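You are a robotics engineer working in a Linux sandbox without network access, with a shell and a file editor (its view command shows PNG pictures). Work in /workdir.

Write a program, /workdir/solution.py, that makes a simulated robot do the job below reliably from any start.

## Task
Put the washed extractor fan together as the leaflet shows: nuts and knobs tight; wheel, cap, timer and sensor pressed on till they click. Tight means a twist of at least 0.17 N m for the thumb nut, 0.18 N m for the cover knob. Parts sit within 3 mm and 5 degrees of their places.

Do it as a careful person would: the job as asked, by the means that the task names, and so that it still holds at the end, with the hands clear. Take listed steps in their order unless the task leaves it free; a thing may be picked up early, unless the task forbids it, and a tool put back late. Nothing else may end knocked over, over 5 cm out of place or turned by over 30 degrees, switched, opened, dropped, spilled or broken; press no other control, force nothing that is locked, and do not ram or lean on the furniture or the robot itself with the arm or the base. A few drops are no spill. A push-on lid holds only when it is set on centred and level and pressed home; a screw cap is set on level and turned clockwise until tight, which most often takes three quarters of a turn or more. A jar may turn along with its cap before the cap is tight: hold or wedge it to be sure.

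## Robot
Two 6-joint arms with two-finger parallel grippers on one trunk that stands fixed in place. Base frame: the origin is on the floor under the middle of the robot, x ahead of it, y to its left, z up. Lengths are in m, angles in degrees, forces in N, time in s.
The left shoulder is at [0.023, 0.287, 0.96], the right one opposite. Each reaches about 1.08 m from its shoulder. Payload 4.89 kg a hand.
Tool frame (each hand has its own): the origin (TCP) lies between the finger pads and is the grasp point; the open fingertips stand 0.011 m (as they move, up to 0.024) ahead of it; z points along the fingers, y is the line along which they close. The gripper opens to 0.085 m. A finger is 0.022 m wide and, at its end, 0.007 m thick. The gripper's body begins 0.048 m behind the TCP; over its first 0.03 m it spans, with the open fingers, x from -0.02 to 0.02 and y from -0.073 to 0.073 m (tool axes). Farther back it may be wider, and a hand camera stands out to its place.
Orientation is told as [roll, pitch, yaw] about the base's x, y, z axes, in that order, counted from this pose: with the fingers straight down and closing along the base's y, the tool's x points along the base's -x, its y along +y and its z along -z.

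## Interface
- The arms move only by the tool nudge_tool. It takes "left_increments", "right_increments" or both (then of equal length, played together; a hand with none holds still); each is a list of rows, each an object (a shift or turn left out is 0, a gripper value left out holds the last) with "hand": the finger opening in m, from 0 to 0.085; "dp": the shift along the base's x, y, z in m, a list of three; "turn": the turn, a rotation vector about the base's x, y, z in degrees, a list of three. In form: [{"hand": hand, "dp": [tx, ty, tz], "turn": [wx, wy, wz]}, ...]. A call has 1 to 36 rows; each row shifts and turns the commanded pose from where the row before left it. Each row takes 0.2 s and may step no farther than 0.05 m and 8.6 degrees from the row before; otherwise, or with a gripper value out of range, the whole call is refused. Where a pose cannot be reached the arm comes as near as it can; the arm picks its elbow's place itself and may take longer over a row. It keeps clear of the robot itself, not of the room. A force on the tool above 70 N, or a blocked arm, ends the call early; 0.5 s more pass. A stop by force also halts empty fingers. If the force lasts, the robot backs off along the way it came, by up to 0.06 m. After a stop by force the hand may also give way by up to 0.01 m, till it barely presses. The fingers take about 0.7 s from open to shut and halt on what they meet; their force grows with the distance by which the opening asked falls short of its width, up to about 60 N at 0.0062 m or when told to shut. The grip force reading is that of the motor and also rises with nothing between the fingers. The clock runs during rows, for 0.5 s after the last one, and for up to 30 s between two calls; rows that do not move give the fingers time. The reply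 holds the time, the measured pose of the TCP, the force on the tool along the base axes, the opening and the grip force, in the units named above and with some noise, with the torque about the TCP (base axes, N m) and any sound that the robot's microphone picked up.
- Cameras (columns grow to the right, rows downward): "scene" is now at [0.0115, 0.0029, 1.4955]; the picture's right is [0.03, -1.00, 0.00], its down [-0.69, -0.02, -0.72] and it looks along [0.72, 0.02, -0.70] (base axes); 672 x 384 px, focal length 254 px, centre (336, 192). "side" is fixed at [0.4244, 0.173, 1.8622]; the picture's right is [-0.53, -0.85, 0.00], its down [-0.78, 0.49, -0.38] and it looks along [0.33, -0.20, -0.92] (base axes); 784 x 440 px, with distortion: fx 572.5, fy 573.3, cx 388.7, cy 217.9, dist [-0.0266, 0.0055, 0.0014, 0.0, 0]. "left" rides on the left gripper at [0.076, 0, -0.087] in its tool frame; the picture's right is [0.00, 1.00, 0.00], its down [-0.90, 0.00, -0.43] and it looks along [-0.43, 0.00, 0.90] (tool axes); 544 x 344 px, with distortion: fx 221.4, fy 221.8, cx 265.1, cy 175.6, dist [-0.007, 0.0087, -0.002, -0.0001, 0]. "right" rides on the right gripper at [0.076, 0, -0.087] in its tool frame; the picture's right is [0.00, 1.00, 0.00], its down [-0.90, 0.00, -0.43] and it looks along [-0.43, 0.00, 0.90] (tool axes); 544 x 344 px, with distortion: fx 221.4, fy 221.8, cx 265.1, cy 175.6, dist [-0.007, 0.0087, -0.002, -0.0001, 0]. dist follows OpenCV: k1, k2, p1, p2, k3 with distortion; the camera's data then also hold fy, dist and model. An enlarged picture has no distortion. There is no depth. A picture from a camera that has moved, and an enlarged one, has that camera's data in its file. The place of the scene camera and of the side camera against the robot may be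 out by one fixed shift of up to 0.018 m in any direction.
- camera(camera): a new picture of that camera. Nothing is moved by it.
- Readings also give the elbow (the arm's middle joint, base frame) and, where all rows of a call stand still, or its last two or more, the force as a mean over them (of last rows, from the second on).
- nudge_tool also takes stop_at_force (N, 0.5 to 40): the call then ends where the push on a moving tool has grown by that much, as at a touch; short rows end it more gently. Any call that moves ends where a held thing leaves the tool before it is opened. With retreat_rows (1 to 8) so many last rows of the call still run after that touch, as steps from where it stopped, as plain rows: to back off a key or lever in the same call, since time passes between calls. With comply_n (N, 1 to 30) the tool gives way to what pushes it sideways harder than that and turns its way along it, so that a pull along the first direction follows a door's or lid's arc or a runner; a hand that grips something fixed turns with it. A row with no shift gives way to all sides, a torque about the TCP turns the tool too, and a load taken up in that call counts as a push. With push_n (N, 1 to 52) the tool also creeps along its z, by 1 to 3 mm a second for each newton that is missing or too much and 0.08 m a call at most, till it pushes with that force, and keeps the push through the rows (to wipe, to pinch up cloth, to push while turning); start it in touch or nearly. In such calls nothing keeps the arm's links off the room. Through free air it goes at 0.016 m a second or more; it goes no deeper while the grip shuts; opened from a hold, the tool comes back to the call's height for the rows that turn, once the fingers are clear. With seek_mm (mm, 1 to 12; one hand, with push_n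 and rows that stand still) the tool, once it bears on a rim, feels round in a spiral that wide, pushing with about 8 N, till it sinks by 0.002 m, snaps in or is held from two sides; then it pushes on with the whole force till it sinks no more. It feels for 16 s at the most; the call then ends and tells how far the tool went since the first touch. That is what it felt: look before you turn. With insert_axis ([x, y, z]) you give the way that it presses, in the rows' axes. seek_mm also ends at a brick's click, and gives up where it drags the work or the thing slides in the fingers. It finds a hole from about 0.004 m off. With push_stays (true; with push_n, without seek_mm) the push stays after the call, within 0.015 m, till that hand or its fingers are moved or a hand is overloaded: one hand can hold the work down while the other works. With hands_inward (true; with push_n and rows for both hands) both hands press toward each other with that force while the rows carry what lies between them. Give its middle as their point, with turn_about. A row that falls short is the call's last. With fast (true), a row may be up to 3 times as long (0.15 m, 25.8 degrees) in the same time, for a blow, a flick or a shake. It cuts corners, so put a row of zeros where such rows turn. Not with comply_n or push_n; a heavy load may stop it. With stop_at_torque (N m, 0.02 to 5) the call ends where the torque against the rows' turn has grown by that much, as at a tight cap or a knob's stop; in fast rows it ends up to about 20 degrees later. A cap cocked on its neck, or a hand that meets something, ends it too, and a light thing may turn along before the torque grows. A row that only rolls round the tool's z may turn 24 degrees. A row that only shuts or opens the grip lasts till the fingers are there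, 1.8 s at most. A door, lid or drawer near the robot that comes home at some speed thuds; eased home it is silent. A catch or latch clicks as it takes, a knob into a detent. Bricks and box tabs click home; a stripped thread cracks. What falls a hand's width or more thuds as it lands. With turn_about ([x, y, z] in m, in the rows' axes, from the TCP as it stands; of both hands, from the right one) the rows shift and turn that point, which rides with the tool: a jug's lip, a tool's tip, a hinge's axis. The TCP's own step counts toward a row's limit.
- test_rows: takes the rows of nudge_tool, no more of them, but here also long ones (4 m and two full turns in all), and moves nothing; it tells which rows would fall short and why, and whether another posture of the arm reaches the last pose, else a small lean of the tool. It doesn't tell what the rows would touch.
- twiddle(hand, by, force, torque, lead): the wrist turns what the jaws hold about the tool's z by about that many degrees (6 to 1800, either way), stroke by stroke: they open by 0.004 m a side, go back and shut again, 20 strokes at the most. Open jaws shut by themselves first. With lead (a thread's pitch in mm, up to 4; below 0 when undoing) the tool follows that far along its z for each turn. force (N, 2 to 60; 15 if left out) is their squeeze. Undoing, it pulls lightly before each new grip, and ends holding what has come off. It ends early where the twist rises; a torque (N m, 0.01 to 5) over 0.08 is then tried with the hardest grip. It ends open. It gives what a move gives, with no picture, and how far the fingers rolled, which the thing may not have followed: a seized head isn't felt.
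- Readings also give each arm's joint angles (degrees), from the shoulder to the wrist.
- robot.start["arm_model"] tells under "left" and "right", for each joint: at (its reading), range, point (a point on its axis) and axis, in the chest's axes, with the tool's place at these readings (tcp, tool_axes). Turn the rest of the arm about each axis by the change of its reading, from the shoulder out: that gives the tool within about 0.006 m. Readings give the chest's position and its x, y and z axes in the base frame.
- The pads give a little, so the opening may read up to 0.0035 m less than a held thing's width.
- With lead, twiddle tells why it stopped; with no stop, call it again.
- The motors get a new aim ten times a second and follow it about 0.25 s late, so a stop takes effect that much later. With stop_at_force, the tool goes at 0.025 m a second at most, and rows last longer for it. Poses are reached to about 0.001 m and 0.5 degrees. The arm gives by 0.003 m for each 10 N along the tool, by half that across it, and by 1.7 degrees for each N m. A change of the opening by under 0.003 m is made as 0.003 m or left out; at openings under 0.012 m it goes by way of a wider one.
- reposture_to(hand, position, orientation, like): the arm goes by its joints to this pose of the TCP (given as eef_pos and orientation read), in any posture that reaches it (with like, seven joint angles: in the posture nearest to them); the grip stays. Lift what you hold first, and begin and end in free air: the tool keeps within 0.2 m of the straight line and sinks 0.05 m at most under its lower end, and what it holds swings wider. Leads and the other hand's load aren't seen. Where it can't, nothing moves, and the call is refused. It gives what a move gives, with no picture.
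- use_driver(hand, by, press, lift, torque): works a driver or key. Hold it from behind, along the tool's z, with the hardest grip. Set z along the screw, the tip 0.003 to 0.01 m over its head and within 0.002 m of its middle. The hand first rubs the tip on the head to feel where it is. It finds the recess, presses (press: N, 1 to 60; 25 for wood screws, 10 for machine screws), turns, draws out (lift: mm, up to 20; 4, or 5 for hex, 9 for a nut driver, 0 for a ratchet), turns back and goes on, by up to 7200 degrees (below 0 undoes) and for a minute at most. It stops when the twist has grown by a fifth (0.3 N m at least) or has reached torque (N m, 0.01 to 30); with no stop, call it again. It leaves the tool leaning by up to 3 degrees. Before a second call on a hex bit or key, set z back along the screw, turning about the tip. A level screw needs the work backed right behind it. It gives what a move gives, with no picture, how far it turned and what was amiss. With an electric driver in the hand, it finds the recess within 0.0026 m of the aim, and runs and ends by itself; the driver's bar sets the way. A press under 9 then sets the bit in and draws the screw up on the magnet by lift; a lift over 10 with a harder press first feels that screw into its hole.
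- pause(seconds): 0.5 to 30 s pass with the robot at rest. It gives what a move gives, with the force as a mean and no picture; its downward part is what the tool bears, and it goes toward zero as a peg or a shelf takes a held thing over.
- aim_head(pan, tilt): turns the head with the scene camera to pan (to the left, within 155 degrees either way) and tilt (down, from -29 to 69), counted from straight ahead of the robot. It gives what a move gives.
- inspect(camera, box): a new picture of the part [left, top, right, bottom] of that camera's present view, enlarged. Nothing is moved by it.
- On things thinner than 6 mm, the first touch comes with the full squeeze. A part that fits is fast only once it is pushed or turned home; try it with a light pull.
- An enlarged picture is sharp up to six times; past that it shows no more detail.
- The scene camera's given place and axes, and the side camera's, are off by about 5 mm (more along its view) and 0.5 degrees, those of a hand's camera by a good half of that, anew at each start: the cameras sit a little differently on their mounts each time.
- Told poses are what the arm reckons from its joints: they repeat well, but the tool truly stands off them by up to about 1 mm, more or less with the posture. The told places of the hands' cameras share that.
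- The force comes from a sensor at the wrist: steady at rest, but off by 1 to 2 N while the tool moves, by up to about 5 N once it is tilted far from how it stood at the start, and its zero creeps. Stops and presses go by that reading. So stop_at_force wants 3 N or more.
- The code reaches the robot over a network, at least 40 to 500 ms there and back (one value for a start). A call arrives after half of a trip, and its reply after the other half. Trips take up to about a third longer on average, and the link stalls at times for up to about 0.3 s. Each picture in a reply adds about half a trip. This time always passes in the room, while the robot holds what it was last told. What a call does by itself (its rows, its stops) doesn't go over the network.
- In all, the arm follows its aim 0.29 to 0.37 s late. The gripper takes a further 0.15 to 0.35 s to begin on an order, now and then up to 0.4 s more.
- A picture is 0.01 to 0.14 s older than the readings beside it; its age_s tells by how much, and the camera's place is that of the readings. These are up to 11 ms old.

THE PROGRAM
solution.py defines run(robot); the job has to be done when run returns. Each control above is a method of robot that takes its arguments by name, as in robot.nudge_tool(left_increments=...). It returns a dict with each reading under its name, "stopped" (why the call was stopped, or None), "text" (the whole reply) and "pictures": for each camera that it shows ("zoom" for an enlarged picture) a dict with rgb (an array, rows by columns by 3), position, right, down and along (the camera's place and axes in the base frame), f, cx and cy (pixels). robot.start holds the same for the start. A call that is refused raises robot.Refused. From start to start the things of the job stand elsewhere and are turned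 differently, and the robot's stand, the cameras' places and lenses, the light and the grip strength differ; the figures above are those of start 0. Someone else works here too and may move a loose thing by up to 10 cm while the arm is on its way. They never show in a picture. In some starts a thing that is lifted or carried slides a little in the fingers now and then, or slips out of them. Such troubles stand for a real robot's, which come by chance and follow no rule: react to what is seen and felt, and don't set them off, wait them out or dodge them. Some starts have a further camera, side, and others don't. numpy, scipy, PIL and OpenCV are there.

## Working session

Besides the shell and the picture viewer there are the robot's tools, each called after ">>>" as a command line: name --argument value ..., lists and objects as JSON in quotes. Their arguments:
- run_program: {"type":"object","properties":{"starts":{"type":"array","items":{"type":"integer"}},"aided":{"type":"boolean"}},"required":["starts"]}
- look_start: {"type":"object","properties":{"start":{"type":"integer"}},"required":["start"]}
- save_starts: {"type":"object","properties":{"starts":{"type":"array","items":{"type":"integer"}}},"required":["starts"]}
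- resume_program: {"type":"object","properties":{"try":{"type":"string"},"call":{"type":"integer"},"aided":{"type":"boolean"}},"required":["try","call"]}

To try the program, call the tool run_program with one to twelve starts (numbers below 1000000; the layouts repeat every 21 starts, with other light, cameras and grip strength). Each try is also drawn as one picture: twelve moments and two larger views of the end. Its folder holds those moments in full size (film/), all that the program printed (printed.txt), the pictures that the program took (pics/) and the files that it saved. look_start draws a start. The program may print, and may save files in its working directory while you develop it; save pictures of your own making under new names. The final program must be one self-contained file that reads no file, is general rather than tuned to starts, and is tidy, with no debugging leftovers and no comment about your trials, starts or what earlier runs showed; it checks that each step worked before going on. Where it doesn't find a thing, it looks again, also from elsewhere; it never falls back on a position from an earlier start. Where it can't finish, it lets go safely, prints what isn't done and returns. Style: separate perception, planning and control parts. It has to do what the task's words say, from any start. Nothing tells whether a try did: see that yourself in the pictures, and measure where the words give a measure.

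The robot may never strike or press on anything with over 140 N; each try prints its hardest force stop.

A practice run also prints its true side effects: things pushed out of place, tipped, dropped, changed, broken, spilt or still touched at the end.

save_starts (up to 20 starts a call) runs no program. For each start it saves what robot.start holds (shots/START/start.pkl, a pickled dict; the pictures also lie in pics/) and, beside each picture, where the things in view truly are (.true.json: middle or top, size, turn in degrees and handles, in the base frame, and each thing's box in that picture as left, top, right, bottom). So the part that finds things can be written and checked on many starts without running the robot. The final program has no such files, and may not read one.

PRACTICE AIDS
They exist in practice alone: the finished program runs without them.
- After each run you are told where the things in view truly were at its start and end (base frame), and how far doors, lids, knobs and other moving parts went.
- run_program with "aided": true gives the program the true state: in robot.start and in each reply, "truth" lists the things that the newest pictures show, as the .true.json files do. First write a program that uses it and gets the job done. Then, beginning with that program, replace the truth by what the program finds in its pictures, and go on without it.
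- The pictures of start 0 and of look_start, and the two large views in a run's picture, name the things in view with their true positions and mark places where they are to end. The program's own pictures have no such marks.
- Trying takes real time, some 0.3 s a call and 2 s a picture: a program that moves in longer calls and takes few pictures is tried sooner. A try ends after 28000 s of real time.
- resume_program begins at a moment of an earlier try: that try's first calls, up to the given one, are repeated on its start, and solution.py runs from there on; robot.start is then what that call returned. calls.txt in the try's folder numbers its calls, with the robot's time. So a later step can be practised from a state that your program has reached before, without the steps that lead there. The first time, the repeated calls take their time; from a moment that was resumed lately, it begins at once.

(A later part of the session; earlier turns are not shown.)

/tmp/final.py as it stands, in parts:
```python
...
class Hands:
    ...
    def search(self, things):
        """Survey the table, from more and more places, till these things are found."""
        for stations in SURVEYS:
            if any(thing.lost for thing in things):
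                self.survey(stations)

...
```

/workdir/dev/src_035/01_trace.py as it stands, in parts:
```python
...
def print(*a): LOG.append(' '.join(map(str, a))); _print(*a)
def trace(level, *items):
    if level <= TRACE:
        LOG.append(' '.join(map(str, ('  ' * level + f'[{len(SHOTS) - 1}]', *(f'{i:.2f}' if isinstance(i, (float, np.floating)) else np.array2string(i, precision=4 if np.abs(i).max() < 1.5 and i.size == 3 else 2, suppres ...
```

```bash
cd /workdir/dev && cat src/55_plans.py src/52_relief.py
```

```text
# ======================================================================================
# Planning: grasps, transfers and flights
# ======================================================================================

STEP, CARRY_STEP, TURN_STEP = 0.04, 0.03, 8.0
BULGES = (0, 0.2, -0.2, 0.4, -0.4, 0.6, -0.6)
FINGER_PLAY, TIGHT_PLAY, TIGHT_COST = 5 * MM, 2 * MM, 2.0
PITCHES = (0, 10, -10, 20, -20, 30, -30, 45, -45, 60, -60)
SEAT_TILT, TABLE_TILT = 21, 61
OFFSETS = ((0, 5, -5), (0, 4, -4, 8, -8))
HEADROOM, ASTRAY = 0.015, 0.1
DETOUR_COST, WORST_COST = 3.0, 25.0
MOST_HOVER = 13 * MM
DRAG_LENGTHS = (0.02, 0.04, 0.07)

Grasps = namedtuple("Grasps", "widths costs tools")
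Transfer = namedtuple("Transfer", "cost arm width grasp goal seats gap", defaults=[None] * 6)
Transfer.__doc__ = """grasp is the tool's pose in the thing's frame, and gap the opening to come with;
seats tells whether the goal is the thing's seat."""


def grasps(kind, where, offsets=(0,)):
    """The ways to take a thing as it lies, with the fingers closing about level, in its own frame.
    offsets tell by how many mm the middle of the pads may lie beside the thing's."""
    floor, half, found = apply(where, kind.shape.corners)[:, 2].min(), FINGER_WIDTH / 2, []
    slopes = np.abs([where[2, :3] @ hold.across for hold in kind.grips])
    for hold, slope in zip(kind.grips, slopes):
        if slope > np.clip(slopes.min() + 0.01, 0.15, 0.6):
            continue
        across, at = where[:3, :3] @ hold.across, apply(where, hold.at)
        between_pads = inverse(where) @ pose(at, swing(across * (1, 1, 0), across))
        lowest = max(floor + LEAST_ROOM + slope * open_gap(hold.width) / 2 - at[2],
                     hold.lowest - hold.at[2] if is_upright(where) else -0.01)
        for side, pitch, offset in product((90, -90), PITCHES, offsets):
            rotation = tool_rotation(heading(across) + side, pitch)
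            pad = UP * (lowest + half * (abs(rotation[2, 0]) + abs(rotation[2, 2])))
            pad += np.cross(rotation[:, 1], UP) * offset * MM
            tool = pose(pad - (tip_reach(hold.width) - half) * rotation[:, 2], rotation)
            found.append((hold.width, hold.cost + 5 * slope + 0.4 * abs(offset), between_pads @ tool))
    return Grasps(*map(np.array, zip(*found))) if found else Grasps(np.zeros(0), np.zeros(0), np.zeros((0, 4, 4)))


def touches(thing, floor):
    """Poses of the shut fingers with their tips on top of a thing, and what each costs."""
    own, centre = Relief(floor, [thing]), apply(thing.pose, thing.kind.shape.centroid)
    spots = centre + np.array([(x, y, 0) for x, y in product((0, 1, -1), repeat=2)]) * thing.kind.shape.radius / 4
    spots[:, 2] = own.under(spots, 0.006)
    tools, costs = [], []
    for spot, yaw, pitch in product(spots[spots[:, 2] > spots[0, 2] - MM], range(0, 360, 15), PITCHES[:9]):
        rotation = tool_rotation(yaw, pitch)
        for edge in ([-np.sign(rotation[2, 0])] if pitch else (0, 0.6, -0.6)):
            tools.append(pose(spot - rotation @ (edge * FINGER_WIDTH / 2, 0, tip_reach(0)), rotation))
            costs.append(abs(edge) + np.linalg.norm((spot - centre)[:2]) / 0.004)
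    return np.array(tools), np.array(costs)


def usable(holds, costs):
    """The grasps that can be taken at all, with their costs, which are told by arm, place and grasp."""
    able = np.isfinite(costs).any((0, 1))
    return Grasps(*(part[able] for part in holds)), costs[..., able]


def hover(tools, gap, floor):
    """How far poses of the tool have to be raised for its fingers to stay off a floor."""
    lowest = (tools[..., 2, :3] @ gripper_shape(round(gap / MM)).corners.T).min(-1) + tools[..., 2, 3]
    return floor + 1.5 * MM - lowest


def open_gap(width, play=FINGER_PLAY):
    return width + 2 * play


class Planner:
    """Plans among the things as they stand now; subject is the one that is to be moved."""

    def __init__(self, world, arms, subject=None):
        self.world, self.arms, self.subject = world, arms, subject

    @cached_property
    def relief(self):
        return Relief(self.world.floor, self.world.standing())

    @cached_property
    def others(self):
        return Relief(self.world.floor, [thing for thing in self.world.standing() if thing is not self.subject])

    @cached_property
    def loose(self):
        return Relief(self.world.floor, [t for t in self.world.standing() if t.kind.grips and not t.fixed])

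    @staticmethod
    def pose_costs(relief, arm, tools, gap, easy_tilt):
        """How awkward each of a stack of tool poses is; infinite where it cannot be taken."""
        posture, tilt = arm.linkage.posture(tools), np.degrees(np.arccos(np.clip(-tools[:, 2, 2], -1, 1)))
        able = np.flatnonzero((posture.slack > 0.003) & (np.abs(posture.roll) < ROLL_LIMIT) & (tilt < TABLE_TILT))
        room = np.zeros(len(tools))
        if len(able):
            _, first, alike = np.unique(tools[able].round(4) + 0.0, axis=0, return_index=True, return_inverse=True)
            distinct = tools[able[first]]
            room[able] = relief.hand_room(distinct, arm.linkage.posture(distinct), gap)[alike.ravel()]
        cost = (3 * (tilt / easy_tilt) ** 1.5 + np.clip(AMPLE_ROOM - room, 0, None) / MM
                + np.clip(1 - posture.slack / 0.04, 0, None) ** 2 + 0.4 * (posture.roll / 180) ** 2)
        return np.where(room >= LEAST_ROOM - 1e-6, cost, np.inf)

    def grasp_costs(self, relief, places, holds, easy_tilt, most_hover=0.0, play=FINGER_PLAY):
        """The costs by arm, place of the thing and grasp. A thing may be let go a little above
        the table where the fingers would be in the way."""
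        costs = np.full((len(self.arms), len(places), len(holds.widths)), np.inf)
        for (index, arm), width in product(enumerate(self.arms), np.unique(holds.widths)):
            tools = (places[:, None] @ holds.tools[holds.widths == width]).reshape(-1, 4, 4)
            lift = np.clip(hover(tools, open_gap(width, play), self.world.floor), 0, most_hover)
            tools[:, 2, 3] += lift
            found = self.pose_costs(relief, arm, tools, open_gap(width, play), easy_tilt) + np.sqrt(lift / MM)
            costs[index][:, holds.widths == width] = found.reshape(len(places), -1)
        return costs + holds.costs / 2

    def pick_costs(self, holds):
        """The costs of taking the thing where it lies, with the usual opening and with a tight one."""
        return np.array([self.grasp_costs(self.relief, self.subject.pose[None], holds, TABLE_TILT, play=play) + cost
                         for play, cost in ((FINGER_PLAY, 0), (TIGHT_PLAY, TIGHT_COST))])

    def _cheapest(self, costs, holds, goals, seats):
        if not np.isfinite(costs).any():
            return Transfer(np.inf)
        arm, goal, hold = np.unravel_index(np.argmin(costs), costs.shape)
        return Transfer(costs.min(), self.arms[arm], holds.widths[hold], holds.tools[hold], goals[goal], seats)

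    def free_spots(self, near, count=16):
        """Roomy spots on the table, some way apart, the nearer ones first."""
        grid = np.mgrid[0.5:1.0:0.01, -0.5:0.5:0.01].reshape(2, -1).T
        spots = np.c_[grid, np.full(len(grid), self.world.floor)]
        radius = self.subject.kind.shape.radius
        spots = spots[self.world.on_table(spots, radius + 0.02)]
        tops = np.array([self.others.under(spots, radius + more) for more in (0.02, 0.04, 0.06)])
        roomy, distance = tops < self.world.floor + MM, np.linalg.norm((spots - near)[:, :2], axis=1)
        merit = 0.1 * roomy.sum(0) + 0.2 * self.world.on_table(spots, 0.08) - distance
        merit[~roomy[0]] = -np.inf
        chosen = []
        while len(chosen) < count and np.isfinite(merit).any():
            chosen.append(spots[np.argmax(merit)])
            merit[np.linalg.norm(spots - chosen[-1], axis=1) < 0.07] = -np.inf
        return chosen

    def _stop_overs(self, holds, picks, down, seat_poses):
        """Transfers to free spots where the thing rests this way down and from where it can go on:
        to its seat if it is upright there, else to rest a quarter turn nearer to upright."""
        kind, upright = self.subject.kind, down[2] < -0.5
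        holds, picks = usable(holds, picks)
        onward = grasps(kind, kind.resting(down, 0, np.zeros(3)), OFFSETS[0] if upright else (0,))
        if upright:
            onward, seating = usable(onward, self.grasp_costs(self.others, seat_poses, onward, SEAT_TILT))
        for spot in self.free_spots((self.subject.middle + seat_poses[0, :3, 3]) / 2):
            stops, nexts = (np.array([kind.resting(rest, yaw, spot) for yaw in range(0, 360, 15)])
                            for rest in (down, kind.stances[int(down[2] > 0.5)]))
            there = picks + self.grasp_costs(self.others, stops, holds, TABLE_TILT, MOST_HOVER)
            if np.isfinite(there).any():
                last = seating if upright else self.grasp_costs(self.others, nexts, onward, TABLE_TILT, MOST_HOVER)
                on = self.grasp_costs(self.others, stops, onward, TABLE_TILT) + last.min(1, keepdims=True)
                way = np.linalg.norm(spot - self.subject.middle) + np.linalg.norm(spot - seat_poses[0, :3, 3])
                way += 0.5 * (not self.world.on_table(spot[None], 0.08)[0])
                costs = there + on.min((0, 2), initial=np.inf)[:, None] + DETOUR_COST + way
                yield self._cheapest(costs, holds, stops, False)

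    def transfer(self, seat_poses):
        """The next move of the thing: into its seat, or to the table on its way there; None if there is none."""
        thing = self.subject
        for offsets in OFFSETS:
            holds = grasps(thing.kind, thing.pose, offsets)
            picks = self.pick_costs(holds).min(0)
            if np.isfinite(picks).any():
                break
        else:
            return None
        costs = picks + self.grasp_costs(self.others, seat_poses, holds, SEAT_TILT)
        best = self._cheapest(costs, holds, seat_poses, True)
        for down in thing.kind.stances:
            if best.cost > (DETOUR_COST if down[2] < -0.5 else WORST_COST):
                best = min([best, *self._stop_overs(holds, picks, down, seat_poses)], key=lambda plan: plan.cost)
        if not np.isfinite(best.cost):
            return None
        chosen = Grasps(np.array([best.width]), 0, best.grasp[None])
        usual, tight = self.pick_costs(chosen)[:, self.arms.index(best.arm)]
        return best._replace(gap=open_gap(best.width, TIGHT_PLAY if tight < usual else FINGER_PLAY))

    def _slides(self):
        """Level shifts that take the thing past nothing, those that leave it easiest to grasp first.
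        A round thing on its side follows best along its axis."""
        thing, parts = self.subject, np.linspace(0, 1, 17)[:, None, None]
        points, holds = apply(thing.pose, outer_points(thing.kind.shape)), grasps(thing.kind, thing.pose)
        rolls, options = thing.kind.period < 90 and abs(thing.pose[2, 2]) < 0.5, []
        for angle, length in product(range(0, 360, 15), DRAG_LENGTHS):
            shift = rot_z(angle)[:, 0] * length
            way = points + parts * shift
            blocked = (self.others.under(way, 0.001) > way[..., 2] + 0.003).sum(1)
            if blocked.max() <= blocked[0] and not blocked[-1] and self.world.on_table(way[-1], 0.03).all():
                pick = self.grasp_costs(self.others, shifted(thing.pose, shift)[None], holds, TABLE_TILT)
                near = [(self.others.under(way[-1], more) > thing.floor + 0.003).any() for more in (0.01, 0.02, 0.03)]
                across = np.linalg.norm(np.cross(unit(shift), thing.pose[:3, 2]))
                options.append((pick.min(initial=WORST_COST) + sum(near) + length / 0.03 + 4 * rolls * across, shift))
        return [shift for _, shift in sorted(options, key=lambda option: option[0])]

    def drag(self):
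        """An arm, its pose on top of the thing, and the shift by which to draw that to a better place."""
        tools, costs = touches(self.subject, self.world.floor)
        starts = [costs + self.pose_costs(self.others, arm, tools, 0, SEAT_TILT) for arm in self.arms]
        for shift in self._slides():
            totals = np.array(starts)
            for total, arm in zip(totals, self.arms):
                for part in np.linspace(1, 0, round(np.linalg.norm(shift) / 0.01), endpoint=False):
                    able = np.isfinite(total)
                    drawn = pose(part * shift) @ tools[able]
                    total[able] += 0.1 * self.pose_costs(self.others, arm, drawn, 0, SEAT_TILT)
            if np.isfinite(totals).any():
                arm, tool = np.unravel_index(np.argmin(totals), totals.shape)
                return self.arms[arm], tools[tool], shift
        raise Setback(f"there is no way to get at the {self.subject.kind.name}")

    def way_down(self, arm):
        """Where on the table an arm can best put down what it holds."""
        thing, options = self.subject, []
        downs = [-thing.pose[2, :3], *thing.kind.stances[:2]]
        for spot, down in product(self.free_spots(arm.tool[:3, 3]), downs):
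            stops = np.array([thing.kind.resting(down, yaw, spot) for yaw in range(0, 360, 15)])
            tools = stops @ inverse(thing.held)
            tools[:, 2, 3] += np.maximum(hover(tools, open_gap(arm.gap), self.world.floor), 0)
            costs = self.pose_costs(self.others, arm, tools, open_gap(arm.gap), TABLE_TILT)
            options.append((costs.min() + np.linalg.norm(spot - arm.tool[:3, 3]), stops[np.argmin(costs)]))
        cost, stop = min(options, key=lambda option: option[0], default=(np.inf, None))
        if not np.isfinite(cost):
            raise Setback(f"there is no room to put the {thing.kind.name} down")
        return stop

    def lookout(self, spot, height):
        """A place so high over a spot, or higher where the hand needs that to stay above things."""
        return np.r_[spot[:2], max(spot[2] + height, self.relief.under(spot, 0.05) + 0.04)]

    def upright_tool(self, position, gap, yaws, arms=None):
        """The best arm and pose for working straight down at a place, at one of these yaws."""
        options = []
        for arm in arms or self.arms:
            tools = arm.linkage.leaned([pose(position, tool_rotation(yaw)) for yaw in yaws], 0.004)
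            costs = self.pose_costs(self.others, arm, tools, gap, SEAT_TILT)
            options.append((costs.min(), arm, tools[np.argmin(costs)]))
        cost, arm, tool = min(options, key=lambda option: option[0])
        if not np.isfinite(cost):
            raise Setback("there is no room for the hand")
        return arm, tool

    def sweep(self, position, gap):
        """The best arm for turning something at a place, and the yaws from and to which it is free to."""
        options = []
        for arm in self.arms:
            yaws = arm.linkage.posture(pose(position, TOOL_DOWN)).bearing - np.arange(-160, 161, 5)
            tools = np.array([pose(position, tool_rotation(yaw)) for yaw in yaws])
            costs = self.pose_costs(self.others, arm, tools, gap, SEAT_TILT)
            ends = np.flatnonzero(np.diff(np.r_[0, np.isfinite(costs), 0])).reshape(-1, 2)
            options += [(costs[a:b].min() + 20 / (b - a), arm, yaws[a], yaws[b - 1]) for a, b in ends if b - a > 12]
        if not options:
            raise Setback("there is no room to turn the hand")
        return min(options, key=lambda option: option[0])[1:]

    def _raised(self, linkage, across, points, slack, climb, astray):
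        """Poses raised till some points of the hand pass above everything, also above loose things
        that have strayed so far. From one pose to the next they climb by so much at most."""
        apart = np.abs(np.subtract.outer(*[np.arange(len(across))] * 2))
        for _ in range(3):
            tools = linkage.leaned(across, slack)
            at = carried(tools, points)
            tops = np.maximum(self.relief.under(at, 0.02), self.loose.under(at, astray))
            above = np.minimum((at[..., 2] - tops).min(1), self.relief.wrist_above(linkage.posture(tools)))
            wanted = across[:, 2, 3] + np.maximum(HEADROOM - above, 0)
            across[:, 2, 3] = (wanted - climb * np.maximum(apart - 1, 0)).max(1)
        return across

    @staticmethod
    def _joined(linkage, start, across, end, slack):
        """A whole way, up to the poses across and down from them; with the number of the first one that is up."""
        up, down = (linkage.between(a, b, 0.02, TURN_STEP) for a, b in ((start, across[0]), (across[-1], end)))
        return [start, *linkage.leaned(np.vstack([up[1:], across, across[-1:], down[:-1]]), slack), end], len(up) - 1

    def flight(self, arm, end, gaps):
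        """The way of an empty hand to a pose, well above everything."""
        linkage, start = arm.linkage, arm.tool
        points = np.vstack([hand_points(round(gap / MM))[0] for gap in gaps])
        slack = linkage.slack_for(start, end)
        across = self._raised(linkage, linkage.between(start, end, STEP, TURN_STEP), points, slack, 0.02, ASTRAY)
        return self._joined(linkage, start, across, end, slack)

    def _lanes(self, arm, end, load):
        """Level runs that end in a pose and just pass things; the first one is that pose alone."""
        lanes = [end[None]]
        for angle in range(0, 360, 30):
            tools = np.array([shifted(end, rot_z(angle)[:, 0] * far) for far in np.arange(0, 0.125, 0.005)])
            posture = arm.linkage.posture(tools)
            at = carried(tools, np.vstack([load, hand_points(round(arm.gap / MM))[0]]))
            room = np.minimum(self.relief.room(at).min(1), (at[..., 2] - self.loose.under(at, 0.03)).min(1))
            room = np.minimum(room, self.relief.wrist_above(posture))
            clear = np.cumprod((room > AMPLE_ROOM) & (posture.slack > 0.002)).sum()
            if clear > 8:
                lanes.append(tools[:clear:3][::-1])
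        return lanes

    def _fall_risk(self, poses, load):
        """A measure of the harm that it would do to lose a load anywhere along some poses."""
        at = carried(np.array(poses), load)
        middles = at.mean(1)
        near_edge = ~self.world.on_table(middles, 0.04 + self.subject.kind.shape.radius)
        harm = (0.15 + ((at[..., 2].min(1) - self.world.floor) / 0.1) ** 2 * (1 + near_edge) + 0.3 * near_edge
                + 5 * (self.relief.under(middles, 0.02) - self.world.floor))
        return harm[1:] @ np.maximum(np.linalg.norm(np.diff(middles, axis=0), axis=1) / STEP, 1)

    def carry(self, arm, end):
        """The way of a hand that holds the thing to a pose: low, and round things rather than over them."""
        linkage, start, ways = arm.linkage, arm.tool, []
        load = apply(self.subject.held, outer_points(self.subject.kind.shape))
        points, slack = np.vstack([hand_points(round(arm.gap / MM))[0], load]), linkage.slack_for(start, end)
        for lane, bulge in product(self._lanes(arm, end, load), BULGES):
            across = linkage.between(start, lane[0], CARRY_STEP / math.hypot(1, 2.5 * bulge), TURN_STEP)
            aside = bulge * np.cross(lane[0, :3, 3] - start[:3, 3], UP)
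            across[:, :3, 3] += np.sin(np.linspace(0, np.pi, len(across)))[:, None] * aside
            across[1:-1, 2, 3] = across[:, 2, 3].min()
            across = self._raised(linkage, across, points, slack, 2 * CARRY_STEP, 0.03)
            lean = np.linalg.norm((linkage.leaned(across, slack) - across)[:, :3, 2], axis=1).max()
            poses = [*self._joined(linkage, start, across, lane[0], slack)[0], *lane]
            ways.append((self._fall_risk(poses, load) + 100 * lean, poses))
        return min(ways, key=lambda way: way[0])[1]


# ======================================================================================
# Planning: room for the hand
# ======================================================================================

LEAST_ROOM, AMPLE_ROOM = 2.5 * MM, 4.5 * MM
WRIST_RADIUS = 0.07


def surface_points(hulls, spacing):
    points = []
    for hull in hulls:
        for a, b, c in hull[ConvexHull(hull).simplices]:
            steps = np.linspace(0, 1, int(2 * max(np.linalg.norm([a - b, b - c, c - a], axis=1)) / spacing) + 2)
            u, v = (grid.reshape(-1, 1) for grid in np.meshgrid(steps, steps))
            points.append(a + u * (b - a) + (1 - u) * v * (c - a))
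    points = np.vstack(points)
    return np.vstack(hulls + [points[np.unique(np.round(points / spacing), axis=0, return_index=True)[1]]])


@lru_cache(None)
def hand_points(gap_mm):
    """Points on the fingers, and on the bulkier parts up to the wrist, with the further room each wants."""
    hulls = gripper_shape(gap_mm).hulls
    fittings = [extruded(rectangle(36, 36) + (84, 0), -116, -78) * MM,
                extruded(rectangle(60, 36) + (45, 0), -130, -100) * MM,
                extruded(rectangle(26, 38) + (-42, 0), -126, -84) * MM,
                extruded(ring_points(39, 16), -200, -92) * MM]
    fingers, bulk = surface_points(hulls[1:5], 0.006), surface_points(hulls[:1] + hulls[5:] + fittings, 0.01)
    return np.vstack([fingers, bulk]), np.r_[np.zeros(len(fingers)), np.full(len(bulk), 1.5 * MM)]


@lru_cache(None)
def outer_points(shape):
    return surface_points(shape.hulls, max(shape.radius / 6, 0.008))


def carried(tools, points):
    """Points of the tool's frame for each of a stack of its poses."""
    return points @ tools[:, :3, :3].transpose(0, 2, 1) + tools[:, None, :3, 3]


@lru_cache(256)
def height_patches(shape, pose_bytes):
    """For each solid of a shape the first cell and the heights of the patch that it stands over."""
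    where = np.frombuffer(pose_bytes).reshape(4, 4)
    into, patches = inverse(where), []
    for (outer, inner), hull in zip(shape.solids, shape.hulls):
        cells = Relief.cells(apply(where, hull))
        first, last = cells.min(0), cells.max(0) + 1
        spots = np.mgrid[first[0]:last[0], first[1]:last[1]].reshape(2, -1).T * MM + Relief.CORNER
        starts, rays = apply(into, np.c_[spots, np.zeros(len(spots))]), into[None, :3, 2]
        bottom, top = ray_span(outer, starts, rays)
        hit = bottom < top
        if inner is not None:
            hole_bottom, hole_top = ray_span(inner, starts, rays)
            hit &= (hole_bottom > bottom) | (hole_top < top)
        patches.append((first, np.where(hit, top, 0).reshape(last - first).astype(np.float32)))
    return patches


class Relief:
    """The height of whatever stands on each square millimetre of the table."""

    CORNER, SIZE = np.array([0.3, -0.9]), np.array([1100, 1800])

    def __init__(self, floor, things):
        self.heights = np.full(self.SIZE, floor, np.float32)
        self._widened = {}
        for thing in things:
            for (row, column), patch in height_patches(thing.kind.shape, thing.pose.tobytes()):
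                part = self.heights[row:row + patch.shape[0], column:column + patch.shape[1]]
                np.maximum(part, patch, out=part)

    @classmethod
    def cells(cls, points):
        return np.clip(((points[..., :2] - cls.CORNER) / MM + 0.5).astype(int), 0, cls.SIZE - 1)

    def under(self, points, radius):
        """The greatest height within a radius of each point."""
        stride = 1 if radius < 0.01 else 4
        if radius not in self._widened:
            coarse = cv2.dilate(self.heights, np.ones((stride, stride)), anchor=(0, 0))[::stride, ::stride]
            self._widened[radius] = grown(coarse, round(radius / MM / stride))
        cells = self.cells(points) // stride
        return self._widened[radius][cells[..., 0], cells[..., 1]]

    def room(self, points):
        """How far each point is clear of things, up to 6 mm; room above them counts double."""
        return np.max([np.minimum(radius, 2 * (points[..., 2] - self.under(points, radius)))
                       for radius in (0.001, 0.003, 0.004, 0.006)], 0)

    def wrist_above(self, posture):
        """How far the wrist is above things, for each posture."""
        return (posture.wrist[..., 2] - WRIST_RADIUS - self.under(posture.wrist, WRIST_RADIUS)).min(1)

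    def hand_room(self, tools, posture, gap):
        points, extra = hand_points(round(gap / MM))
        batches = np.array_split(tools, len(tools) // 100 + 1)
        room = np.concatenate([(self.room(carried(batch, points)) - extra).min(1) for batch in batches])
        return np.minimum(room, self.wrist_above(posture))
```

```bash
cd /workdir/runs && cat > /tmp/slips.py <<'E'
import glob,re,collections
n=collections.Counter(); s=collections.Counter()
for d in sorted(glob.glob('/workdir/runs/0[23]*_start*')):
    r=int(d.split('/')[-1][:3])
    if r<22: continue
    try: L=open(d+'/trace.txt').read().split('\n')
    except: continue
    name=None; grab=None
    for i,l in enumerate(L):
        m=re.search(r'\] plan (thumb nut|\w+) ',l)
        if m: name=m.group(1)
        if "'stop_at_force': 5" in l: grab=l
        if 'left the tool' in l:
            s[name]+=1
            g=re.search(r'(left|right) ([\d.]+) \d+ \{.*?\} \[(.*?)\]',grab); e=re.search(r'(left|right) ([\d.]+) (\d+) (\{.*?\})? \[(.*?)\].*row (\d+)',l)
            import numpy as np
            a=np.array(g.group(3).split(),float); b=np.array(e.group(5).split(),float)
            snd=[x.split('heard:')[1] for x in L[i:i+4] if 'heard:' in x]
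            print(d.split('/')[-1],name,'dt %.1f'%(float(e.group(2))-float(g.group(2))),'row',e.group(6),'of',e.group(3),'dist %.3f'%np.linalg.norm((b-a)[:2]),'z %.3f'%b[2],b[:2],snd)
print(s)
E
python /tmp/slips.py
```

```text
022_start10 motor dt 3.9 row 7 of 20 dist 0.116 z 0.852 [ 0.8875 -0.1373] []
022_start10 motor dt 3.7 row 6 of 19 dist 0.087 z 0.850 [ 0.8834 -0.132 ] []
022_start10 sensor dt 7.5 row 26 of 41 dist 0.193 z 0.842 [ 0.6783 -0.3015] []
022_start12 wheel dt 49.0 row 3 of 3 dist 0.319 z 0.876 [0.7656 0.016 ] []
022_start12 cover dt 5.7 row 12 of 26 dist 0.169 z 1.018 [0.804  0.2003] [' thud stops so far: 1, the hardest at 70 N stopped in row 12: the held thing left the tool']
027_start13 timer dt 8.6 row 28 of 39 dist 0.349 z 0.895 [ 0.712  -0.1422] [' thud stopped in row 28: the held thing left the tool']
027_start13 filter dt 5.0 row 13 of 22 dist 0.128 z 0.948 [0.7144 0.0203] [' thud stopped in row 13: the held thing left the tool', ' thud, thud']
027_start15 thumb nut dt 4.7 row 10 of 14 dist 0.168 z 0.853 [ 0.8178 -0.0897] []
027_start19 timer dt 4.4 row 11 of 35 dist 0.020 z 0.840 [ 0.6393 -0.0141] []
027_start19 timer dt 3.8 row 8 of 24 dist 0.000 z 0.924 [ 0.6896 -0.0899] []
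027_start3 motor dt 4.0 row 6 of 16 dist 0.053 z 0.875 [ 0.9012 -0.164 ] []
027_start3 wheel dt 4.6 row 8 of 17 dist 0.008 z 0.893 [ 0.9208 -0.0519] [' thud stopped in row 8: the held thing left the tool']
028_start15 cover dt 4.5 row 9 of 26 dist 0.038 z 1.002 [0.866  0.2317] [' thud stopped in row 9: the held thing left the tool']
028_start25 sensor dt 7.3 row 24 of 39 dist 0.122 z 0.842 [ 0.7653 -0.1731] []
028_start25 filter dt 4.5 row 11 of 35 dist 0.012 z 0.949 [ 0.8216 -0.0974] [' thud stopped in row 11: the held thing left the tool']
028_start28 timer dt 6.5 row 18 of 20 dist 0.035 z 0.798 [ 0.8273 -0.2722] []
028_start3 wheel dt 40.1 row 5 of 5 dist 0.165 z 0.869 [ 0.7657 -0.0345] []
028_start4 sensor dt 5.5 row 15 of 23 dist 0.277 z 0.915 [0.8493 0.0938] [' thud stopped in row 15: the held thing left the tool']
030_start0 thumb nut dt 3.6 row 5 of 23 dist 0.000 z 0.855 [ 0.9107 -0.2811] []
030_start0 thumb nut dt 3.7 row 5 of 8 dist 0.001 z 0.796 [ 0.8896 -0.28  ] []
030_start1 timer dt 8.0 row 3 of 26 dist 0.027 z 0.817 [ 0.736  -0.1553] []
030_start10 knob dt 3.6 row 6 of 18 dist 0.000 z 0.874 [ 0.7296 -0.1996] []
030_start10 knob dt 4.6 row 11 of 27 dist 0.029 z 0.854 [ 0.7431 -0.1647] []
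030_start2 filter dt 10.9 row 3 of 21 dist 0.161 z 0.897 [ 0.7273 -0.0024] []
030_start9 timer dt 9.5 row 3 of 19 dist 0.063 z 0.830 [ 0.7801 -0.1599] []
031_start10 wheel dt 5.3 row 9 of 24 dist 0.153 z 0.828 [ 0.8624 -0.1546] []
031_start15 thumb nut dt 5.3 row 10 of 16 dist 0.144 z 0.854 [ 0.7891 -0.0992] []
031_start15 thumb nut dt 1.2 row 2 of 3 dist 0.000 z 0.770 [ 0.7088 -0.1426] []
031_start19 cap dt 6.1 row 15 of 32 dist 0.320 z 0.782 [ 0.8875 -0.1808] []
031_start3 wheel dt 36.8 row 5 of 5 dist 0.200 z 0.869 [ 0.7659 -0.034 ] []
031_start3 wheel dt 55.8 row 2 of 3 dist 0.201 z 0.895 [ 0.7652 -0.0342] []
031_start3 wheel dt 76.3 row 5 of 5 dist 0.201 z 0.869 [ 0.7656 -0.0334] []
031_start3 wheel dt 96.4 row 5 of 5 dist 0.200 z 0.869 [ 0.7654 -0.0345] []
031_start3 wheel dt 114.1 row 5 of 5 dist 0.200 z 0.869 [ 0.7656 -0.0337] []
031_start4 filter dt 6.0 row 14 of 33 dist 0.132 z 0.812 [ 0.7096 -0.1694] []
032_start0 thumb nut dt 4.7 row 8 of 22 dist 0.126 z 0.818 [ 0.8987 -0.1525] []
032_start1 filter dt 5.5 row 12 of 34 dist 0.241 z 0.812 [ 0.8626 -0.2091] []
032_start15 wheel dt 39.9 row 5 of 5 dist 0.360 z 0.870 [ 0.8653 -0.0831] []
032_start15 sensor dt 4.6 row 8 of 22 dist 0.093 z 0.835 [ 0.9621 -0.1987] []
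032_start3 thumb nut dt 8.0 row 23 of 32 dist 0.315 z 0.822 [ 0.8833 -0.1707] []
032_start3 thumb nut dt 5.2 row 9 of 27 dist 0.191 z 0.807 [ 0.7448 -0.3501] []
032_start8 thumb nut dt 5.3 row 9 of 21 dist 0.163 z 0.806 [ 0.6506 -0.1292] []
033_start15 wheel dt 5.8 row 11 of 33 dist 0.138 z 0.843 [ 0.8222 -0.3613] []
033_start3 filter dt 5.1 row 7 of 21 dist 0.110 z 0.846 [ 0.6446 -0.207 ] []
033_start31 wheel dt 65.5 row 3 of 3 dist 0.233 z 0.897 [0.765  0.0155] []
033_start31 sensor dt 5.4 row 11 of 26 dist 0.190 z 0.833 [ 0.8486 -0.1052] []
033_start31 filter dt 4.9 row 7 of 26 dist 0.119 z 0.812 [ 0.7472 -0.2556] []
033_start35 filter dt 6.8 row 18 of 28 dist 0.325 z 0.846 [ 0.6225 -0.2116] []
033_start40 thumb nut dt 5.0 row 7 of 21 dist 0.135 z 0.801 [ 0.677  -0.1187] []
033_start40 timer dt 7.3 row 23 of 34 dist 0.076 z 0.830 [ 0.663  -0.0639] []
033_start46 filter dt 6.3 row 14 of 33 dist 0.133 z 0.814 [ 0.7071 -0.1656] []
033_start55 timer dt 7.5 row 21 of 31 dist 0.390 z 0.799 [ 0.7675 -0.2132] []
034_start63 cover dt 5.8 row 13 of 31 dist 0.162 z 1.018 [0.8453 0.1682] [' thud stopped in row 13: the held thing left the tool']
034_start65 knob dt 5.2 row 5 of 33 dist 0.080 z 0.783 [0.7215 0.3012] []
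034_start67 filter dt 6.5 row 17 of 33 dist 0.140 z 0.822 [ 0.6896 -0.1311] []
034_start69 motor dt 4.5 row 5 of 20 dist 0.031 z 0.839 [0.9107 0.0385] []
034_start69 knob dt 7.1 row 17 of 31 dist 0.336 z 0.900 [0.902  0.1413] []
034_start73 cover dt 4.1 row 6 of 28 dist 0.094 z 0.919 [0.868  0.2503] []
035_start78 wheel dt 35.2 row 5 of 5 dist 0.358 z 0.869 [ 0.8649 -0.0835] []
035_start79 thumb nut dt 5.0 row 9 of 18 dist 0.098 z 0.849 [ 0.8338 -0.1408] []
035_start79 thumb nut dt 4.9 row 9 of 19 dist 0.138 z 0.822 [ 0.6816 -0.1892] []
035_start82 sensor dt 3.8 row 6 of 21 dist 0.044 z 0.823 [ 0.6724 -0.199 ] []
035_start84 timer dt 5.6 row 15 of 24 dist 0.204 z 0.838 [ 0.899  -0.1319] []
035_start84 filter dt 5.7 row 12 of 27 dist 0.252 z 0.846 [ 0.7247 -0.1512] []
035_start84 knob dt 5.1 row 8 of 16 dist 0.126 z 0.920 [0.8026 0.1661] [' thud stopped in row 8: the held thing left the tool']
035_start88 sensor dt 5.9 row 11 of 36 dist 0.056 z 0.792 [ 0.8296 -0.2197] []
035_start88 cover dt 3.5 row 5 of 27 dist 0.000 z 0.948 [0.9089 0.293 ] []
035_start88 cover dt 4.1 row 6 of 27 dist 0.000 z 0.978 [0.9074 0.2925] []
036_start200 cap dt 7.3 row 15 of 23 dist 0.187 z 0.893 [6.775e-01 2.000e-04] [' thud, thud']
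036_start203 cap dt 6.8 row 11 of 20 dist 0.162 z 0.882 [ 0.6819 -0.1762] [' thud, thud']
036_start210 motor dt 5.3 row 10 of 23 dist 0.155 z 0.854 [ 0.7131 -0.1204] []
036_start210 cap dt 5.6 row 10 of 21 dist 0.178 z 0.838 [ 0.8778 -0.1489] []
Counter({'wheel': 13, 'thumb nut': 12, 'filter': 11, 'timer': 9, 'sensor': 7, 'cover': 6, 'motor': 5, 'knob': 5, 'cap': 4})
```

```bash
cd /workdir/dev && sed -n 1,140p src/22_models.py; cat src/24_kinds.py
```

```text
# ======================================================================================
# Models of the fan's parts (mm, from the middle of each one's underside) and of the gripper
# ======================================================================================

PLATE_SIZE, PLATE_HEIGHT, COVER_HEIGHT = np.array([176, 236]), 24, 99.5
MOTOR_SEAT, SENSOR_SEAT, TIMER_SEAT, FILTER_SEAT = (0, 16), (52, 78), (50, -60), (-38, -52)
STUDS = ((42, 16), (-42, 16))
POSTS = ((0, 92), (0, -92))


def plate_shape():
    """The base plate on its battens, from the middle of its top face."""
    shape = Shape(3).prism(rectangle(*PLATE_SIZE), -4.5, 0, trim=2)
    for side in (90, -90):
        shape.prism(rectangle(209.5, 29.5) + (0, side), -PLATE_HEIGHT, -4.5, trim=1)
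    for at in STUDS:
        shape.turned([(6.1, 0), (6.1, 30.5), (3, 30.5), (3, 46), (2, 47)], at, rims=[0, 1, 4])
    for at in POSTS:
        shape.turned([(7.8, 0), (6.6, 97), (3, 97), (3, 112), (2, 113)], at, rims=[0, 1, 4])
    shape.turned([(27.9, 0), (27.9, 6)], MOTOR_SEAT, bore=24.7, rims=[1])
    shape.turned([(12.3, 0), (12.3, 12.3)], SENSOR_SEAT)
    shape.prism(rectangle(33, 43) + TIMER_SEAT, 0, 13, trim=1)
    return shape.prism(rectangle(67.4, 21.4) + FILTER_SEAT, 0, 15, trim=1)


def motor_shape():
    shape = Shape().turned([(24, 0), (24, 30)]).circle(24, 9).circle(24, 20.5)
    shape.prism(rectangle(22, 106), 30, 32.5, foot=False).circle(3.7, 32.5, (0, 42)).circle(3.7, 32.5, (0, -42))
    return shape.turned([(8, 32.5), (8, 49), (3, 49), (3, 87), (2, 88)], rims=[0, 1, 4])


def nut_shape():
    shape = Shape(1).turned([(7, 0), (7, 3.5)], rims=[0])
    return shape.prism(ring_points(12.45, 12), 3.5, 13).circle(3.4, 13).circle(3.4, 0)


def wheel_shape():
    shape = Shape(2).turned([(46, 0), (46, 3)], rims=[0]).turned([(46, 20), (46, 22.5)], bore=40.9, rims=[1])
    shape.solid(ring_points(44, 24), 3, 20, cavity=ring_points(35, 24))
    return shape.turned([(11, 3), (11, 32)], bore=3.1, rims=[1])


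def cap_shape():
    return Shape(1).turned([(9, 0), (9, 7.5), (8, 11.2), (5, 12)], rims=[0, 2])


def sensor_shape():
    shape = Shape(1).turned([(7.7, 0), (9, 1), (9, 32), (7.05, 34)], rims=[0, 1, 3])
    for stripe in (21.4, 24.4, 27.4):
        shape.circle(9.15, stripe - 0.37).circle(9.15, stripe + 0.37)
    return shape


def timer_shape():
    return Shape(1).block((36, 26, 34), 0, 2).circle(6.1, 36)


def filter_shape():
    shape = Shape().block((14, 60, 50), 0, 1.5)
    for x in (7, -7):
        shape.polygon([(x, 25, 5), (x, 25, 45), (x, -25, 45), (x, -25, 5)])
    return shape


def cover_shape():
    shape = Shape(3).prism(rectangle(224, 164), 0, COVER_HEIGHT, trim=2).block((66, 13, 21), 95.5, 2)
    return shape.circle(3.45, COVER_HEIGHT, (92, 0)).circle(3.45, COVER_HEIGHT, (-92, 0))


def knob_shape():
    shape = Shape(1).turned([(9, 0), (9, 6)], rims=[0]).prism(ring_points(15, 12), 6, 17)
    return shape.prism(ring_points(12, 12), 17, 20, foot=False)


def leaflet_shape():
    """A card that leans back on a strut; it faces along -x."""
    face = [(-96, 210, 2), (-96, -210, 2), (70, -210, 265), (70, 210, 265)]
    return Shape(6).polygon(face, trim=5).convex(face + [(96, 210, 0), (96, -210, 0)])


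FINGER_WIDTH = 22 * MM
WIDEST_GAP = 85 * MM
CAMERA_MOUNT = pose([0.076, 0, -0.087], rot_z(90) @ rot_x(-25.46))


def tip_reach(gap):
    """How far the fingertips stand ahead of the tool's origin."""
    return float(np.interp(gap, [0.025, 0.05, 0.07, WIDEST_GAP], [0.024, 0.021, 0.0165, 0.011]))


@lru_cache(None)
def gripper_shape(gap_mm):
    """Fingers, linkages and palm in the tool's frame."""
    half, tip = gap_mm / 2, tip_reach(gap_mm * MM) / MM
    knuckle = 64 + 9 * gap_mm / 85
    slabs = [(11, [(half, tip), (half + 7, tip), (half + 7, tip - 38), (half, tip - 38)]),
             (11, [(half + 7, tip - 4), (half + 13, tip - 7), (half + 13, tip - 42), (half + 7, tip - 42)]),
             (13.5, [(half + 7, tip - 28), (half + 29, tip - 41), (half + 31, tip - 50), (half, tip - 45)]),
             (13.5, [(half + 18, tip - 46), (half + 31, tip - 46), (knuckle, -58), (knuckle, -78), (40, -78)]),
             (19.5, [(half, tip - 40), (half + 14, tip - 38), (half + 16, tip - 48), (24, -60), (4, -56)])]
    shape = Shape().solid(rectangle(39, 84), -80, -48)
    for width, outline in slabs:
        for side in (1, -1):
            shape.convex([(x, side * y, z) for y, z in outline for x in (width, -width)])
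    return shape


# ======================================================================================
# The kinds of things on the table
# ======================================================================================

Grip = namedtuple("Grip", "width at across lowest cost")
Grip.__doc__ = "Pads this far apart meet round the point at, closing along across, no lower than lowest."


@dataclass(eq=False)
class Kind:
    """period is the turn after which a thing looks the same (0 if round). lies lists its own
    directions that point down as it is laid out, sides those that do so when it is put on its side.
    shows is the part of its outline that has to be in sight against the table to find it.
    A reversible thing is the same either way up; mark is the radius of a pale disc on its top."""

    name: str
    shape: Shape
    paints: tuple
    period: float
    grips: list = field(default_factory=list)
    lies: tuple = ((0, 0, -1),)
    sides: tuple = ()
    shows: float = 0.7
    faces_robot: bool = False
    reversible: bool = False
    mark: float = None

    def resting(self, down, yaw, spot):
        """The pose of such a thing with its middle above a spot on a level surface."""
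        rotation = rot_z(yaw) @ swing(down, -UP)
        position = spot - rotation @ self.shape.middle
        position[2] = spot[2] - (self.shape.corners @ rotation[2]).min()
        return pose(position, rotation)

    def yaws(self, down, step):
        if self.faces_robot:
            return np.arange(-40, 41, 5)
        period = self.period if abs(down[2]) == 1 else 360
        return np.arange(0, max(period, 1), step)

    @property
    def symmetries(self):
        return [rot_z(angle) for angle in range(0, 360, self.period or 15)]

    @property
    def stances(self):
        """Its own directions that may point down when it is put on the table: upright first, on its head last."""
        return [-UP, *(symmetry @ side for symmetry in self.symmetries for side in self.sides), UP]

    @property
    def attitudes(self):
        """Rotations that sample all the ways in which it may lie after a fall."""
        around = self.period / 2 + np.arange(0, max(self.period, 1), 45)
        downs = [-UP, UP] + [rot_z(angle) @ rot_y(tilt) @ UP for angle in around for tilt in (45, 90, 135)]
        return [rot_z(yaw) @ swing(down, -UP) for down in downs for yaw in self.yaws(down, 30)]


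def grip(width, height, across, lowest, cost=0.0):
    return Grip(width * MM, UP * height * MM, unit(across), lowest * MM, cost)


def grips_round(width, height, lowest, step=15, first=0, cost=0.0):
    return [grip(width, height, rot_z(angle)[:, 0], lowest, cost) for angle in range(first, 180, step)]


X, Y, Z = (1, 0, 0), (0, 1, 0), (0, 0, 1)
ON_A_FLAT = (math.cos(math.pi / 12), math.sin(math.pi / 12), 0)

PLATE = Kind("base plate", plate_shape(), ("grey", "dark", "brown"), 360)
LEAFLET = Kind("leaflet", leaflet_shape(), ("grey", "dark", "blue", "red", "amber", "green", "brown"), 360,
               shows=0.03, faces_robot=True)
MOTOR = Kind("motor", motor_shape(), ("grey", "dark", "amber", "brown"), 180,
             grips_round(16, 43, 35) + grips_round(6, 70, 54, cost=2))
NUT = Kind("thumb nut", nut_shape(), ("amber",), 30,
           grips_round(24, 8.5, 2.5, 30, 15) + [grip(13, 6.5, Z, 0, cost=2)], sides=(ON_A_FLAT,))
WHEEL = Kind("wheel", wheel_shape(), ("blue",), 0, grips_round(22, 24, 14))
CAP = Kind("cap", cap_shape(), ("red",), 0, grips_round(18, 5, 1.5) + [grip(12, 6, Z, 0, cost=2)], sides=(X,))
SENSOR = Kind("sensor", sensor_shape(), ("amber",), 0,
              grips_round(18, 24, 17) + [grip(18, 10, Y, 17), grip(34, 17, Z, 0)],
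              lies=(X, (0, 0, -1)), sides=(X,))
TIMER = Kind("timer", timer_shape(), ("green",), 180,
             [grip(26, 24, Y, 17), grip(36, 24, X, 17), grip(35, 17, Z, 0)],
             lies=(Y, (0, 0, -1)), sides=(Y, X), mark=6 * MM)
FILTER = Kind("filter", filter_shape(), ("grey", "dark"), 180,
              [grip(14, 40, X, 38), grip(60, 40, Y, 38), grip(50, 25, Z, 0, cost=2)],
              sides=(X, Y), reversible=True)
COVER = Kind("cover", cover_shape(), ("grey", "dark"), 180, [grip(13, 110, Y, 102)])
KNOB = Kind("knob", knob_shape(), ("dark",), 30,
            grips_round(29.3, 12, 4, 30, 15) + [grip(20, 10, Z, 0, cost=2)], sides=(ON_A_FLAT,))

INVENTORY = (PLATE, COVER, LEAFLET, WHEEL, TIMER, CAP, NUT, NUT, SENSOR, FILTER, MOTOR, KNOB, KNOB)


@dataclass(eq=False)
class Thing:
    """One thing and what is known of it. A lost thing keeps the pose that it was last seen in,
    if any; a fallen one may lie in any way; held is its pose in the frame of the tool while a hand has it."""

    kind: Kind
    pose: np.ndarray = None
    lost: bool = True
    fixed: bool = False
    fallen: bool = False
    clicked: bool = False
    held: np.ndarray = None

    @property
    def middle(self):
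        return apply(self.pose, self.kind.shape.middle)

    @property
    def corners(self):
        return apply(self.pose, self.kind.shape.corners)

    @property
    def floor(self):
        return self.corners[:, 2].min()


@dataclass
class Seat:
    """Where a part belongs on the plate or on another part (mm), and at which yaws. On its way down
    it meets its seat entry mm above that place, and slips on to slip mm above it at most. Then it
    is pressed home by the fingertips, press_gap mm apart, or screwed down to a torque."""

    kind: Kind
    at: tuple
    height: float
    entry: float
    slip: float
    yaws: tuple = tuple(range(0, 360, 15))
    press_gap: float = None
    long_snap: bool = False
    torque: float = None
    on: Kind = PLATE

    def poses(self, base):
        return np.array([base @ pose(np.r_[self.at, self.height] * MM, rot_z(yaw)) for yaw in self.yaws])


CROSSWISE = (90, -90)
LEAFLET_STEPS = (
    Seat(MOTOR, MOTOR_SEAT, 0, 17, 1.5, CROSSWISE),
    *(Seat(NUT, stud, 32.5, 14.5, 9, torque=0.17) for stud in STUDS),
    Seat(WHEEL, (0, 0), 49, 39, 8, press_gap=13, on=MOTOR),
    Seat(CAP, (0, 0), 81, 7, 4, press_gap=0, on=MOTOR),
    Seat(SENSOR, SENSOR_SEAT, 0, 12.3, 5, press_gap=0),
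    Seat(TIMER, TIMER_SEAT, 0, 13, 10, CROSSWISE, press_gap=17, long_snap=True),
    Seat(FILTER, FILTER_SEAT, 0, 15, 1.5, CROSSWISE),
    Seat(COVER, (0, 0), 0, 16.5, 1.5, CROSSWISE),
    *(Seat(KNOB, post, COVER_HEIGHT, 13, 9, torque=0.18) for post in POSTS))
```

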